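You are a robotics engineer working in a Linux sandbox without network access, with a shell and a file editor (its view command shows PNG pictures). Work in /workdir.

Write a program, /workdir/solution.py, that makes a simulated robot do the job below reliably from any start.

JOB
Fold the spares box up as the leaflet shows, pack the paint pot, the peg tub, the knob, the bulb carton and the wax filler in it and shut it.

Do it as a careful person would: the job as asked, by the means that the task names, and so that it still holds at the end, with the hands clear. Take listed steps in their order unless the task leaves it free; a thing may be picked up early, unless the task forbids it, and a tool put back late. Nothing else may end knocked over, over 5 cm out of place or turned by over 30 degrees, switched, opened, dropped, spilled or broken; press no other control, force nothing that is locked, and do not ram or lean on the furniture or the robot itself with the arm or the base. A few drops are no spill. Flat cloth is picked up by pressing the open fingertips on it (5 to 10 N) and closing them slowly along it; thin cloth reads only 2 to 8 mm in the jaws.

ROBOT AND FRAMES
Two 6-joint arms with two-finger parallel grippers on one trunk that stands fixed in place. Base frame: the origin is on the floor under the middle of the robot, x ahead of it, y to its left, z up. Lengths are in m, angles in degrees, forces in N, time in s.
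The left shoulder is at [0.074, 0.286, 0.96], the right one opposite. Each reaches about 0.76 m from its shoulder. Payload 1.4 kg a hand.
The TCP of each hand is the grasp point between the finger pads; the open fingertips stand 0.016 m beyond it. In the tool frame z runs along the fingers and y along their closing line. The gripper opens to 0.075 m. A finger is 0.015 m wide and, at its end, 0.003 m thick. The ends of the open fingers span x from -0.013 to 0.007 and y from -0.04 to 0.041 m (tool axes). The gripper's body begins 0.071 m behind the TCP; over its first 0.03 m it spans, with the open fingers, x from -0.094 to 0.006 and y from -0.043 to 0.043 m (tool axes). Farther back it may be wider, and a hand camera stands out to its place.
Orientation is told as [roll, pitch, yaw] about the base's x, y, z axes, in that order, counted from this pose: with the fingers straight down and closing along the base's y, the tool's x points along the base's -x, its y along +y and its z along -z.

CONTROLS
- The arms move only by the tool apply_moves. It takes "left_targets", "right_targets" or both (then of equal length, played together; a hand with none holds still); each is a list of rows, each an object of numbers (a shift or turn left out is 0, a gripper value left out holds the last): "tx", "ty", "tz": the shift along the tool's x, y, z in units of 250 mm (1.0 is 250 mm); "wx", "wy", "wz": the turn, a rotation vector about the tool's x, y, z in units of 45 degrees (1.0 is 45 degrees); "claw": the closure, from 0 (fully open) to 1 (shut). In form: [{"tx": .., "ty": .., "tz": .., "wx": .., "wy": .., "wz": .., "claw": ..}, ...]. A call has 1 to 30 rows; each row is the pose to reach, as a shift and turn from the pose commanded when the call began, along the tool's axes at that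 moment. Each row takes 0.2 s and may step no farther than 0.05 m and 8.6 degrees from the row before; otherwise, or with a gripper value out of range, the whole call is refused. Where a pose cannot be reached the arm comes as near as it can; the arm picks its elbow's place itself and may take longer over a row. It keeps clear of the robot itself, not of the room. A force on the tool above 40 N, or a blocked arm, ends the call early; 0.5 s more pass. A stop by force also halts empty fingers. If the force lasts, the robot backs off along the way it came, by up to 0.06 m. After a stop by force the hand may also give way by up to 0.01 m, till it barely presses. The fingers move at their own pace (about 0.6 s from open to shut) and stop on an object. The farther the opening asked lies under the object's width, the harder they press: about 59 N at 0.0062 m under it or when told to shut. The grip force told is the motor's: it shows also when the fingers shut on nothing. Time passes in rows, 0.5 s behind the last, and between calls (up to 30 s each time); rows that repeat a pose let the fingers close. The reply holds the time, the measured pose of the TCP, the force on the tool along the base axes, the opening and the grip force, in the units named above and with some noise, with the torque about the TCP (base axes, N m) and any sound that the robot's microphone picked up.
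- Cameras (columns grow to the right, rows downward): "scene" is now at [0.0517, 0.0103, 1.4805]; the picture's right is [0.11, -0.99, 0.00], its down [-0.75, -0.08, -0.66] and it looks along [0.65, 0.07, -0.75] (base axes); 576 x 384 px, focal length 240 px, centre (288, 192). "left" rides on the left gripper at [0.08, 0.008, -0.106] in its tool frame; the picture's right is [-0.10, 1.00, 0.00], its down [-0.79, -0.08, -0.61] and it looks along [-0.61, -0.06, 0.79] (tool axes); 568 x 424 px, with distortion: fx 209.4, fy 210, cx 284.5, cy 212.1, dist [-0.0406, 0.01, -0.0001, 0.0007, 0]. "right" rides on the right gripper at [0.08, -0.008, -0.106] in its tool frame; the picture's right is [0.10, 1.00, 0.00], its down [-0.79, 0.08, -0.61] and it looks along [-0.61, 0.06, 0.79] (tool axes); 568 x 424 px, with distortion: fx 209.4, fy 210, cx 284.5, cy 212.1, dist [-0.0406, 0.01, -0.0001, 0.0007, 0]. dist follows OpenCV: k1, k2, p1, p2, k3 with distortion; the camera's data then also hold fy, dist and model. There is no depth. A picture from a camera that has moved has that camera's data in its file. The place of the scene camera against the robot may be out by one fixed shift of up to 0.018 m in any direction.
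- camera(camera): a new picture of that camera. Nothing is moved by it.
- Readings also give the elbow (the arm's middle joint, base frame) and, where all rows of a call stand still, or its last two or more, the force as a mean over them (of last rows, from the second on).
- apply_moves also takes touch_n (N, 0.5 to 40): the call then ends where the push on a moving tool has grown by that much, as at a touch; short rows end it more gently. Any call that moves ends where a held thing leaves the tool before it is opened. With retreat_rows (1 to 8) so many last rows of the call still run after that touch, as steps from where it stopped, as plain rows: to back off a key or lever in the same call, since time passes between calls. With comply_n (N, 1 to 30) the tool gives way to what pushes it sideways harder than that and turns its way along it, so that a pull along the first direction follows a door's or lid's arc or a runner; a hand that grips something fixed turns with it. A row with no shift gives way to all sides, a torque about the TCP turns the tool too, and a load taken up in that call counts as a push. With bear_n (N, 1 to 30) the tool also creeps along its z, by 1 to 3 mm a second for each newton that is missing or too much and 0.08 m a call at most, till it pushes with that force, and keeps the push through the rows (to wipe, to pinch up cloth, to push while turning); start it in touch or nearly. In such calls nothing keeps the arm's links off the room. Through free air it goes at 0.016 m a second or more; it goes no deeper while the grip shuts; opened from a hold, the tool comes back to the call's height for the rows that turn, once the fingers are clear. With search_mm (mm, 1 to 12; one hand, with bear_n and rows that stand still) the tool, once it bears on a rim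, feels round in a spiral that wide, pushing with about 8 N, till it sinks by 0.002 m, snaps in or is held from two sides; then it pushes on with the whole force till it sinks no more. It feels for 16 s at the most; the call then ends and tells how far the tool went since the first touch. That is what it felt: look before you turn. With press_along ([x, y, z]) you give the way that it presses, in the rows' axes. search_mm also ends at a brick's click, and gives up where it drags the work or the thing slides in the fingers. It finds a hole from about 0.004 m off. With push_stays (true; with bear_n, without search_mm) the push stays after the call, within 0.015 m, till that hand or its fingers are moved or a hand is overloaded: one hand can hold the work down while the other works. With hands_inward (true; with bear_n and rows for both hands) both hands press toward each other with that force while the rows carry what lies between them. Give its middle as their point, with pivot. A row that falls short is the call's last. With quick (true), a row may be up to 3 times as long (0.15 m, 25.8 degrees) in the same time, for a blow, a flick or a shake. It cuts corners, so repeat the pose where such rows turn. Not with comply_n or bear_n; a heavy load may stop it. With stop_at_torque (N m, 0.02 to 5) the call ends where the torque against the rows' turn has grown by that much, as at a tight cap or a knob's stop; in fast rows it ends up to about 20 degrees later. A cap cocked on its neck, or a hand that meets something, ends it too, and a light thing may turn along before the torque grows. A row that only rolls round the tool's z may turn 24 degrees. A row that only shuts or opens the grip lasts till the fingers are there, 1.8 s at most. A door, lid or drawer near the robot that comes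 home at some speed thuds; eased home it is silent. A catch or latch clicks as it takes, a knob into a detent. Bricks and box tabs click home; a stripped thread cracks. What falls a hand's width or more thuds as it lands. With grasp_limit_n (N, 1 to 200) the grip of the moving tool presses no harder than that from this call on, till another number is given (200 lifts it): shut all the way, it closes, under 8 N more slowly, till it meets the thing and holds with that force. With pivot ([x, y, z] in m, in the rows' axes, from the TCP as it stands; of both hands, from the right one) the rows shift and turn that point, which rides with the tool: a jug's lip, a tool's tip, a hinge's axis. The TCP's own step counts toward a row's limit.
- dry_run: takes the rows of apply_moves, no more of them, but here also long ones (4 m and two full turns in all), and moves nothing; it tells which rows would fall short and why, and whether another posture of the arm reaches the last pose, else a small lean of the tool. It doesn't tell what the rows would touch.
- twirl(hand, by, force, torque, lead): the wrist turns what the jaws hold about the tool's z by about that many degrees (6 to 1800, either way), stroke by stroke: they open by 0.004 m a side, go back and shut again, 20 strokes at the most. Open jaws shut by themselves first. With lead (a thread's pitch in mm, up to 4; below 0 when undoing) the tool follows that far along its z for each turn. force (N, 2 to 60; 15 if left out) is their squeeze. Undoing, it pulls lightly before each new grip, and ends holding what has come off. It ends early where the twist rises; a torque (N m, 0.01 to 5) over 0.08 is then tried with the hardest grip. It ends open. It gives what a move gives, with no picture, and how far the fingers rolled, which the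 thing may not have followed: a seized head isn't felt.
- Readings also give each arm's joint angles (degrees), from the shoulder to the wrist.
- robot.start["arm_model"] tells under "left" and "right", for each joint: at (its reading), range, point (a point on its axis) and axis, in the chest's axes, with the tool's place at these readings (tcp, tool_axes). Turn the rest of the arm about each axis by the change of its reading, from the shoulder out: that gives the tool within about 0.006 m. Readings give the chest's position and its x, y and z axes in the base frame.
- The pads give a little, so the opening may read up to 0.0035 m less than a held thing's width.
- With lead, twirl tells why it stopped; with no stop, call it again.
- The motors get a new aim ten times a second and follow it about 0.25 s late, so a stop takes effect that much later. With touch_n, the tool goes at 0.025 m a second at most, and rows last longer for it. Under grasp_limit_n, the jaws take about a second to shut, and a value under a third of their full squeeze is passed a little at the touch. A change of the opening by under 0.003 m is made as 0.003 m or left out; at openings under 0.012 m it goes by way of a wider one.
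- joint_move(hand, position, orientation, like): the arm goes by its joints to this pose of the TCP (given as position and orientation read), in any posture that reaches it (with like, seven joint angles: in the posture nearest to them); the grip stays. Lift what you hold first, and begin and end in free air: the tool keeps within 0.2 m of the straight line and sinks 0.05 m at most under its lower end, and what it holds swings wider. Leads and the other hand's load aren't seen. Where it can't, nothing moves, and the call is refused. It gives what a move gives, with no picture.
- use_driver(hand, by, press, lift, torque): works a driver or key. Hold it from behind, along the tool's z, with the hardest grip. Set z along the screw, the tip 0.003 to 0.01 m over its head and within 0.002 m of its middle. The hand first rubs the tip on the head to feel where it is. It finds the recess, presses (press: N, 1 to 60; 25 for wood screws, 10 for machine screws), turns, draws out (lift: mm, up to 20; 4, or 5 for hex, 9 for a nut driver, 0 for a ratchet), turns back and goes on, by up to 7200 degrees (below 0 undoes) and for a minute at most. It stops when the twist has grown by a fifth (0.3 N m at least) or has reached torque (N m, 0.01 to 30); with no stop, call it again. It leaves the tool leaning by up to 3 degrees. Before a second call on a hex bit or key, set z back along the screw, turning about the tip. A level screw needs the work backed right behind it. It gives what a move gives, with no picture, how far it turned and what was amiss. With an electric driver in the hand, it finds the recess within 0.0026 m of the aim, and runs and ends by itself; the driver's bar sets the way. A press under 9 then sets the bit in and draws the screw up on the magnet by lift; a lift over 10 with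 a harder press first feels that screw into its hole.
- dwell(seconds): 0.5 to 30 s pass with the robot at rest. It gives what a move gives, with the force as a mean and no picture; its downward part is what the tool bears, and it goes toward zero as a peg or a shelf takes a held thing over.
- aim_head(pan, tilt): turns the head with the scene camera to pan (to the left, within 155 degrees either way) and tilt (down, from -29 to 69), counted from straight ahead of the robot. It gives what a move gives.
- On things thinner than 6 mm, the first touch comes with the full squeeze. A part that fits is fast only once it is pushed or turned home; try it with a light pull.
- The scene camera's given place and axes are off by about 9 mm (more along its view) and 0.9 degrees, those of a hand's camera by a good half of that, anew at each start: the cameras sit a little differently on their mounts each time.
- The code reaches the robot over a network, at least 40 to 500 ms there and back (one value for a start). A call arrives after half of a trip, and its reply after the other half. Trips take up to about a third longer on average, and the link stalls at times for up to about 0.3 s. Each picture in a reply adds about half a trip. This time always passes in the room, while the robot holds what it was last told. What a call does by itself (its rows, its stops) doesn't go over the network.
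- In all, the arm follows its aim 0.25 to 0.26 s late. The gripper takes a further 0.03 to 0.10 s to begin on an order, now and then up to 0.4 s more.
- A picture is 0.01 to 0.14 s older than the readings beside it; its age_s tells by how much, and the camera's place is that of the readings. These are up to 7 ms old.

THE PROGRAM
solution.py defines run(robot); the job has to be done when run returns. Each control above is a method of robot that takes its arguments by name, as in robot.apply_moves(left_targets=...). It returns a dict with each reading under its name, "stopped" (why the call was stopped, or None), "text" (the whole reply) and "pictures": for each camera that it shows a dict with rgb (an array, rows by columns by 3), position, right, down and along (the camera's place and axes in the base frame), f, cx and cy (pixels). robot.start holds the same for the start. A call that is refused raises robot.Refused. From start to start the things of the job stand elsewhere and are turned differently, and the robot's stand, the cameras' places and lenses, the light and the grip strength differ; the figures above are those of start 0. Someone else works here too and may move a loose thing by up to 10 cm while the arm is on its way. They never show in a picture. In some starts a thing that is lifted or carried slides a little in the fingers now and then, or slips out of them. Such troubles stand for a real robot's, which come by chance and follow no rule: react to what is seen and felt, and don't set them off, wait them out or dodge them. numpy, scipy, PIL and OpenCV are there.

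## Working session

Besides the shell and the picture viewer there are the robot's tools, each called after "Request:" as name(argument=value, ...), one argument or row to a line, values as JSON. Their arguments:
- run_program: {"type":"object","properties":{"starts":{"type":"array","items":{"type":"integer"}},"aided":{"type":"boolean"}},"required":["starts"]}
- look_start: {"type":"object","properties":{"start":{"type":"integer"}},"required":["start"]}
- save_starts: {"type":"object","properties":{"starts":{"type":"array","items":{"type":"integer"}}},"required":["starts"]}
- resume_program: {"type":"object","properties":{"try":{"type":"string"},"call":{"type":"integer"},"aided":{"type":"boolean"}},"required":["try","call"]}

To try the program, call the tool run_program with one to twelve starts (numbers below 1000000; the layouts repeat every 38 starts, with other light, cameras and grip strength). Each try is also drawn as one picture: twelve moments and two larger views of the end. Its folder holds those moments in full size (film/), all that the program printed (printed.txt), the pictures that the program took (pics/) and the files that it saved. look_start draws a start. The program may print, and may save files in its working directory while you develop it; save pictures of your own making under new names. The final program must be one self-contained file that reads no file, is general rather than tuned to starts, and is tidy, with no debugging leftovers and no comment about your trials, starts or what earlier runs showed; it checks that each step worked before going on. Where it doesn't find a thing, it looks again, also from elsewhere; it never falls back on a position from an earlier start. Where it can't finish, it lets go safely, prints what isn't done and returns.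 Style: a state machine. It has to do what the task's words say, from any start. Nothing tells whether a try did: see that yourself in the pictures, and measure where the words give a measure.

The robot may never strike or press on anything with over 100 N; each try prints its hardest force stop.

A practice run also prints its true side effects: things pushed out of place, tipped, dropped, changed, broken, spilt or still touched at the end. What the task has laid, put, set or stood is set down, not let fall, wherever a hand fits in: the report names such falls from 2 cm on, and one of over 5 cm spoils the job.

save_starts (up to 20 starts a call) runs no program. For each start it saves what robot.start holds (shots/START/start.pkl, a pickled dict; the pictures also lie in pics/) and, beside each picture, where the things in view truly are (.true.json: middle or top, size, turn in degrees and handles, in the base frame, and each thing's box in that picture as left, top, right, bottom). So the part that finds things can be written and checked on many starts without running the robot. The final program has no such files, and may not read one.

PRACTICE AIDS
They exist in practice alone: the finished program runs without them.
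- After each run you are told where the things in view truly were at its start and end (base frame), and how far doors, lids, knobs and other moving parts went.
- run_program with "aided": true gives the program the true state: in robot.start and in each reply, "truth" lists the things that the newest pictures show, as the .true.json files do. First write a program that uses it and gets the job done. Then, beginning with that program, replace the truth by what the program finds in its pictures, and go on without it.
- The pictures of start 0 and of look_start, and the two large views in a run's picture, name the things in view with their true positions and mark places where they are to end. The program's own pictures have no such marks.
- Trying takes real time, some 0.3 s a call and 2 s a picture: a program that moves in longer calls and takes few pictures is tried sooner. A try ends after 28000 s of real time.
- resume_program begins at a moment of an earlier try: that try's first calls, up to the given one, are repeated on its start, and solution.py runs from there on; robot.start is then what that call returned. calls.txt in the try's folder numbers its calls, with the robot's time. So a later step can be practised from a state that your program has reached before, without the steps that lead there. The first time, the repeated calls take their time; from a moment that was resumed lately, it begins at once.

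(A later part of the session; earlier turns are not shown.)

```bash
cd /workdir; ls; wc -l dev/*.py
```

```text
dev
log.txt
pics
runs
shots
solution.py
start0
tmp
   42 dev/collect.py
   32 dev/fake.py
  228 dev/lib0.py
   19 dev/mont.py
   16 dev/rect.py
   66 dev/v0.py
  403 total
```

```bash
cd /workdir; cat dev/lib0.py
```

```text
import numpy as np, cv2, time, pickle, json
from scipy.spatial.transform import Rotation as Rot
R0 = np.diag([-1.0, 1.0, -1.0])
np.set_printoptions(precision=4, suppress=True, linewidth=200)
HANDS = ('left', 'right')
def rpy(r, p, y):
    return Rot.from_euler('xyz', [r, p, y], degrees=True).as_matrix() @ R0
def to_rpy(R):
    return Rot.from_matrix(R @ R0).as_euler('xyz', degrees=True)
def rot(axis, deg):
    a = np.array(axis, float); return Rot.from_rotvec(a / np.linalg.norm(a) * np.radians(deg)).as_matrix()
LIM = np.array([[-148, 173], [-88, 118], [2, 175], [-88, 88], [2, 178], [-118, 118]], float)
def ik(h, p, R):
    sg = 1 if h == 'left' else -1
    W = np.array(p) - 0.1663 * R[:, 2] - 0.044 * R[:, 0] - np.array([0.06, 0.3 * sg, 0.96])
    az = np.arctan2(W[1], W[0]); e = np.array([np.cos(az), np.sin(az), 0]); n = np.array([-e[1], e[0], 0])
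    z = R[:, 2]
    pit = np.arctan2(-z[2], z @ e)
    lat = np.arcsin(np.clip(z @ n, -1, 1))
    u = e * np.cos(pit) - np.array([0, 0, 1]) * np.sin(pit)
    r, hh = W @ e - 0.02 - 0.074 * np.cos(pit), W[2] + 0.074 * np.sin(pit)
    a, b = 0.264, np.hypot(0.245, 0.06); d = np.hypot(r, hh)
    c = (a * a + d * d - b * b) / (2 * a * d); g = (a * a + b * b - d * d) / (2 * a * b)
    if abs(c) > 1 or abs(g) > 1: return None
    q2 = np.pi / 2 - np.arctan2(hh, r) - np.arccos(c)
    q3 = np.pi / 2 + np.arctan2(0.06, 0.245) - np.arccos(g)
    q4 = pit - q2 - q3
    up = np.cross(u, n); x0 = -up; y0 = np.cross(z, x0)
    roll = np.arctan2(R[:, 0] @ y0, R[:, 0] @ x0)
    return np.degrees([-sg * az, q2, q3 + np.pi / 2, q4, np.pi / 2 + sg * lat, -sg * roll])
def margin(h, p, R):
    q = ik(h, p, R)
    return -99 if q is None else min((q - LIM[:, 0]).min(), (LIM[:, 1] - q).min(), q[2] - 16, 1000*bodyd(h,p,R))
HP=np.array([[0.08,0,-0.106]]+[[x,y,z] for x in(-.094,.006) for y in(-.043,.043) for z in(-.071,-.101)]+[[-.044,0,-.13],[-.044,0,-.2],[0,.04,.016],[0,-.04,.016]])
HR=np.array([.012]+[0]*8+[.015,.015,0,0])+0.012
def bodyd(h,p,R):
    X=p+HP@R.T
    d=np.hypot(np.maximum(X[:,0]-.177,0),np.maximum(X[:,2]-.875,0))
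    d2=np.hypot(np.maximum(np.hypot(X[:,0]-.06,np.abs(X[:,1])-.3)-.075,0),np.maximum(X[:,2]-.99,0))
    return (np.minimum(d,d2)-HR).min()
class Bot:
    def __init__(s, robot):
        s.r = robot; s.strict=True; s.last = robot.start
        s.cmd = {h: s.pose(h) for h in HANDS}
    def pose(s, h):
        return np.array(s.last[h + '_position']), rpy(*s.last[h + '_orientation'])
    def sync(s, h):
        s.cmd[h] = s.pose(h)
    def play(s, paths, step=0.03, quiet=False, **kw):
        """paths: {hand: [(p, R, claw)]} of equal length"""
        cur = {h: s.cmd[h] for h in paths}; dense = {h: [] for h in paths}
        for k in range(len(next(iter(paths.values())))):
            n = 1
            for h in paths:
                p, R = paths[h][k][:2]
                n = max(n, int(np.ceil(np.linalg.norm(p - cur[h][0]) / step - 1e-6)), int(np.ceil(np.degrees(Rot.from_matrix(cur[h][1].T @ R).magnitude()) / 8)))
            for h in paths:
                p, R, c = paths[h][k]; p = np.array(p, float); p0, Rc = cur[h]; w = Rot.from_matrix(Rc.T @ R).as_rotvec()
                for i in range(1, n + 1):
                    dense[h].append((p0 + (p - p0) * i / n, Rc @ Rot.from_rotvec(w * i / n).as_matrix(), c))
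                cur[h] = (p, R)
        for h in paths:
            m = min(margin(h, p, R) for p, R, c in dense[h])
            if m < 0:
                print('UNREACHABLE', h, m, [(p, to_rpy(R), ik(h, p, R)) for p, R, c in dense[h] if margin(h, p, R) < 0][0]); raise RuntimeError('unreachable')
        N = len(next(iter(dense.values())))
        for a in range(0, N, 30):
            args = {}
            for h in paths:
                p0, Rc = s.cmd[h]; rows = []
                for p, R, c in dense[h][a:a + 30]:
                    row = dict(zip(('tx', 'ty', 'tz', 'wx', 'wy', 'wz'), map(float, np.r_[Rc.T @ (p - p0) / .25, Rot.from_matrix(Rc.T @ R).as_rotvec(degrees=True) / 45])))
                    if c is not None: row['claw'] = float(c)
                    rows.append(row)
                args[h + '_targets'] = rows
            s.last = s.r.apply_moves(**args, **kw)
            odd=[l for l in s.last.get('text','').split('\n') if l and not l.startswith(('left_','right_','chest','head','t:','left joints','right joints','stopped in','stops so far','force stops'))]
            if odd and not s.last['stopped']:
                print('   ODD',odd)
                if any('reach' in l or 'meet' in l or 'short' in l for l in odd) and s.strict: raise SystemExit
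            for h in paths:
                s.cmd[h] = dense[h][a:a + 30][-1][:2]
                if s.last['stopped']: s.sync(h)
            if s.last['stopped']:
                if 'held thing' in s.last['stopped'] and getattr(s,'lax',0):
                    print('   (left)'); s.lax-=1; return s.play({h:paths[h][-1:] for h in paths},step,quiet,**kw)
                if 'touch_n' not in kw: print('   STOP',s.last['stopped'],state(s.last)); raise SystemExit
                break
        if not quiet:
            for h in paths:
                p, R = s.pose(h)
                print('%.0f' % s.last['t'], h[0], (p * 1000).round().astype(int), 'lag', ((s.cmd[h][0] - p) * 1000).round().astype(int), Rot.from_matrix(s.cmd[h][1] @ R.T).as_rotvec(degrees=True).round().astype(int), 'F', np.round(s.last[h + '_contact_force']).astype(int), 'g%.1f' % (1000 * s.last[h + '_finger_gap']), (s.last['stopped'] or '')[11:50], *([state(s.last)] if 'truth' in s.last else []))
        return s.last
    def go(s, h, p, R=None, claw=None, **kw):
        return s.play({h: [(np.array(p, float), s.cmd[h][1] if R is None else R, claw)]}, **kw)
SHORT={'left side':'LS','right side':'RS','left front ear':'LFE','right front ear':'RFE','left back ear':'LBE','right back ear':'RBE','front wall':'FW','wall top':'WT','inner wall':'IW','back wall':'BW','lid':'LID','lid flap':'TUCK','left lid wing':'LW','right lid wing':'RW'}
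def tr(r):
    return {t['name']: t for t in r['truth']}
_B=[None]
def state(r):
    d = tr(r); b = d.get('spares box', {}); k = (b.get('centre'), b.get('yaw'), b.get('tilt')); out = ''
    if b and k != _B[0]: _B[0] = k; out = str(k) + ' '
    return out + ' '.join('%s=%.0f' % (SHORT.get(n[11:], n[11:]), t['now']) for n, t in sorted(d.items()) if 'now' in t and abs(t['now']) > 0.5)
def ang(r, k):
    return next((t['now'] for n, t in tr(r).items() if SHORT.get(n[11:]) == k), None)
def show(r, tag=''):
    print('   T', tag, state(r))
class Frame:
    def __init__(s, r):
        b = tr(r)['spares box']; s.a = b['yaw'] + 90; s.c = np.array([b['centre'][0], b['centre'][1], 0.74]); s.R = rot([0, 0, 1], s.a)
    def p(s, x, y, z): return s.c + s.R @ np.array([x, y, z])
    def o(s, r, p, y): return s.R @ rpy(r, p, y)
def tip(p, R, y=0.0):
    return p - R @ np.array([0, y, 0.016])
import builtins
_LOG=open('log.txt','w')
def print(*a):
    builtins.print(*a, file=_LOG); _LOG.flush()
def extra(r):
    t=[l for l in r['text'].split('\n') if not l.startswith(('left_','right_','chest','head','t:','left joints','right joints','stopped in'))]
    if t: print('   X',t)
def hold(b,F,h,x,y,n,R,z0=0.10):
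    b.go(h, tip(F.p(x,y,z0),R), R, claw=1,quiet=True)
    b.go(h, tip(F.p(x,y,0.02),R), R,quiet=True)
    b.go(h, tip(F.p(x,y,-0.02),R), step=0.004,touch_n=4,quiet=True)
    return b.play({h:[(*b.cmd[h],None)]*8},bear_n=n,push_stays=True)
EX,EY,EZ=np.eye(3)
HZ=0.0014
# name: parent, point on hinge, axis
TREE={'LS':(None,(0,.1065),EX),'RS':(None,(0,-.1065),-EX),'LFE':('LS',(-.0731,0),EY),'RFE':('RS',(-.0731,0),EY),'LBE':('LS',(.0731,0),-EY),'RBE':('RS',(.0731,0),-EY),
'FW':(None,(-.0766,0),EY),'WT':('FW',(-.1236,0),EY),'IW':('WT',(-.1304,0),EY),'BW':(None,(.0766,0),-EY),'LID':('BW',(.1237,0),-EY),'TUCK':('LID',(.267,0),-EY),'LW':('LID',(0,.1018),EX),'RW':('LID',(0,-.1018),-EX)}
def panel(n,A):
    if n is None: return np.eye(3),np.zeros(3)
    par,pt,ax=TREE[n]; R,t=panel(par,A); Q=rot(ax,A.get(n,0)); c=np.array([*pt,HZ])
    return R@Q, t+R@(c-Q@c)
def grip(F,n,A,x,y,Rflat,side=0.0):
    """TCP pose with tip centre at flat point (x,y) of panel n; Rflat = tool axes when the blank lies flat"""
    R,t=panel(n,A); Q=F.R@R@Rflat
    return tip(F.p(*(R@np.array([x,y,HZ])+t)),Q,side),Q
def moved(F,R=np.eye(3),about=(0,0,0),shift=(0,0,0)):
    import copy
    G=copy.copy(F); a=np.array(about,float); G.c=F.c+F.R@(a-R@a+np.array(shift)); G.R=F.R@R; return G
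def claw(g): return float(np.clip(1-g/0.075,0,1))
def tipat(b,F,h,y=0.0):
    p,R=b.pose(h); return F.R.T@(p+R@np.array([0,y,0.016])-F.c)
def angles(r):
    return {SHORT.get(n[11:],n[11:]):t['now'] for n,t in tr(r).items() if 'now' in t}
class Fr(Frame):
    def __init__(s,x,y,a): s.a=a; s.c=np.array([x,y,.74]); s.R=rot(EZ,a)
SG={'left':1,'right':-1}
def wall(F,h,a,x=0.0,beta=-25,r=0.02):
    g=SG[h]; n='LS' if g>0 else 'RS'
    return grip(F,n,{n:a},x,g*(0.1065+r),rot(EX,-90*g)@rpy(0,beta,0))
def ear(F,h,front,e,a=88,beta=0,d=0.022):
    g=SG[h]; s='LS' if g>0 else 'RS'; n=s[0]+('FE' if front else 'BE'); k=-1 if front else 1
    return grip(F,n,{s:a,n:e},k*(0.0731+d),g*0.130,rot(EX,-90*g)@rpy(0,beta,180 if front else 0))
def seq(b,h,poses,c=None,**k): return b.play({h:[(p,R,c) for p,R in poses]},**k)
def up(pose,d): return pose[0]-pose[1][:,2]*d,pose[1]
def hi(pose,d): return pose[0]+EZ*d,pose[1]
def span(a,b,st=8): return np.linspace(a,b,int(np.ceil(abs(b-a)/st))+1)
import itertools
def best(fn,**grid):
    out=[]
    for v in itertools.product(*grid.values()):
        k=dict(zip(grid,v)); out.append((min(margin(h,*P) for h,P in fn(**k)),k))
    out.sort(key=lambda o:-o[0]); return out
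def unpin(b,h,d=0.10):
    b.sync(h); b.go(h,b.cmd[h][0]+EZ*(d+0.02),quiet=True); b.sync(h)
def take_side(b,F,h,beta=-20,x=0.0):
    g=SG[h]; R=wall(F,h,42,beta=beta)[1]; y=-0.015*np.sign(R[2,1]); off=0
    def at(Y,z): return tip(F.p(x,g*Y,z)+off,R,y),R
    seq(b,h,[at(0.175,0.06),at(0.175,0.018)],claw(0.03),quiet=True); seq(b,h,[at(0.175,-0.02)],step=0.004,touch_n=4,quiet=True)
    off=EZ*(b.cmd[h][0]-at(0.175,0)[0])[2]; print('off',off)
    seq(b,h,[at(0.138,-0.001),at(0.130,0.022),at(0.122,0.04),at(0.112,0.02)],step=0.008)
    P=wall(F,h,45,x,beta); return seq(b,h,[(P[0]+off*0.5,P[1])],1)
def regrip(b,h):
    P=b.cmd[h]; seq(b,h,[P],0.75,quiet=True); return seq(b,h,[P],1)
def do_ear(b,F,h,front,top=140):
    e0=45; a=76
    def fn(beta): return [(h,P) for P in [hi(ear(F,h,front,e0,a,beta),0.055)]+[ear(F,h,front,e,a,beta) for e in (e0,90,top)]]
    m,k=best(fn,beta=[0,-10,10,-20,20])[0]; print(m,k); beta=k['beta']
    E=lambda e:ear(F,h,front,e,a,beta)
    P=(E(0)[0],E(e0)[1])
    seq(b,h,[hi(b.cmd[h],0.02),hi(P,0.055),up(P,0.04),P],0.05,quiet=True); seq(b,h,[(E(15)[0],P[1])],1)
    seq(b,h,[E(e) for e in span(e0,top)]); b.r.dwell(seconds=6)
    seq(b,h,[E(e) for e in span(130,85)],quiet=True)
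    P=b.cmd[h]; seq(b,h,[P],0.7,quiet=True); seq(b,h,[up(P,0.05)])
def fwall(F,y=-0.03,z=0.022,pit=0,k=-90):
    R=F.o(0,pit,0)@rot(EZ,k); return tip(F.p(-0.0735,y,z),R),R
def flap(F,n,a,beta=-25,r=0.018,x=None):
    if n=='TUCK': return grip(F,n,{n:a},0.267+r,x or 0,rot(EZ,-90)@rot(EX,-90)@rpy(0,beta,0))
    g=1 if n=='LW' else -1
    return grip(F,n,{n:a},x or 0.21,g*(0.1018+r),rot(EX,-90*g)@rpy(0,beta,0))
def nose(F,a): return moved(F,rot(EY,-a),(-0.078,0,0))
def wedge(b,F,h,n,holder,HP,beta=-20):
    """lower finger under the raised flap n, holder lowers to pose HP, take"""
    R=flap(F,n,42,beta)[1]; g=0.06; y=-g/2*np.sign(R[2,1]); off=0
    def at(u,z):
        p,Q=flap(F,n,0,beta,r=u); return tip(p+Q[:,2]*0.016+EZ*(z-HZ)+off,R,y),R
    seq(b,h,[at(0.07,0.06),at(0.07,0.018)],claw(g),quiet=True); seq(b,h,[at(0.07,-0.02)],step=0.004,touch_n=4,quiet=True)
    off=EZ*(b.cmd[h][0]-at(0.07,0)[0])[2]; print('off',off)
    seq(b,h,[at(0.018,0.002)],step=0.01); b.r.camera(camera=h)
    seq(b,holder,[HP])
    g=0.03; y=-g/2*np.sign(R[2,1])
    seq(b,h,[at(0.014,0.02),at(0.006,0.02)],claw(g),step=0.008)
    P=flap(F,n,45,beta); return seq(b,h,[(P[0]+off*0.5,P[1])],1)
def twist(b,F,h,n,top=145,beta=-20):
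    seq(b,h,[flap(F,n,a,beta) for a in span(45,top)]); b.r.dwell(seconds=6); show(b.r.camera(camera='scene'))
    seq(b,h,[flap(F,n,a,beta) for a in span(top-10,90)])
def rod(F,bw,lid,X=0.22,Y=0.075,off=0.0,beta=-20,lean=48):
    Rp,t=panel('LID',{'BW':bw,'LID':lid}); R=F.R@rot(EX,-lean)@rpy(0,beta,0)
    return tip(F.p(*(Rp@np.array([X,Y,-off])+t)),R),R
def exact(b,h,P,c=None,n=2,**k):
    seq(b,h,[P],c,quiet=True,**k)
    for i in range(n):
        e=P[0]-b.pose(h)[0]; seq(b,h,[(b.cmd[h][0]+np.clip(e,-.01,.01),P[1])],c,quiet=i<n-1)
def hook(F,bw,lid,pit,Y=-0.02,back=0.0,over=0.025):
    Rp,t=panel('LID',{'BW':bw,'LID':lid}); R=F.o(0,-pit,0); ridge=F.p(*(Rp@np.array([0.267,Y,0])+t+EX*back))
    Rl=F.R@Rp
    if 180-bw-lid>90-pit: p=ridge+R[:,2]*over-R[:,0]*0.007
    else: p=ridge-Rl[:,0]*over-R[:,0]*0.004
    return tip(p,R),R
def hook(F,bw,lid,pit,lean=40,Y=0.04,back=0.0,over=0.028):
    Rp,t=panel('LID',{'BW':bw,'LID':lid}); R=F.R@rot(EY,-pit)@rot(EX,-lean)@R0; ridge=F.p(*(Rp@np.array([0.267,Y,0])+t+EX*back))
    Rl=F.R@Rp; d=F.R@rot(EY,-pit)@-EZ
    if 180-bw-lid>90-pit: p=ridge+d*over-R[:,0]*0.007
    else: p=ridge-Rl[:,0]*over-R[:,0]*0.004
    return tip(p,R),R
```

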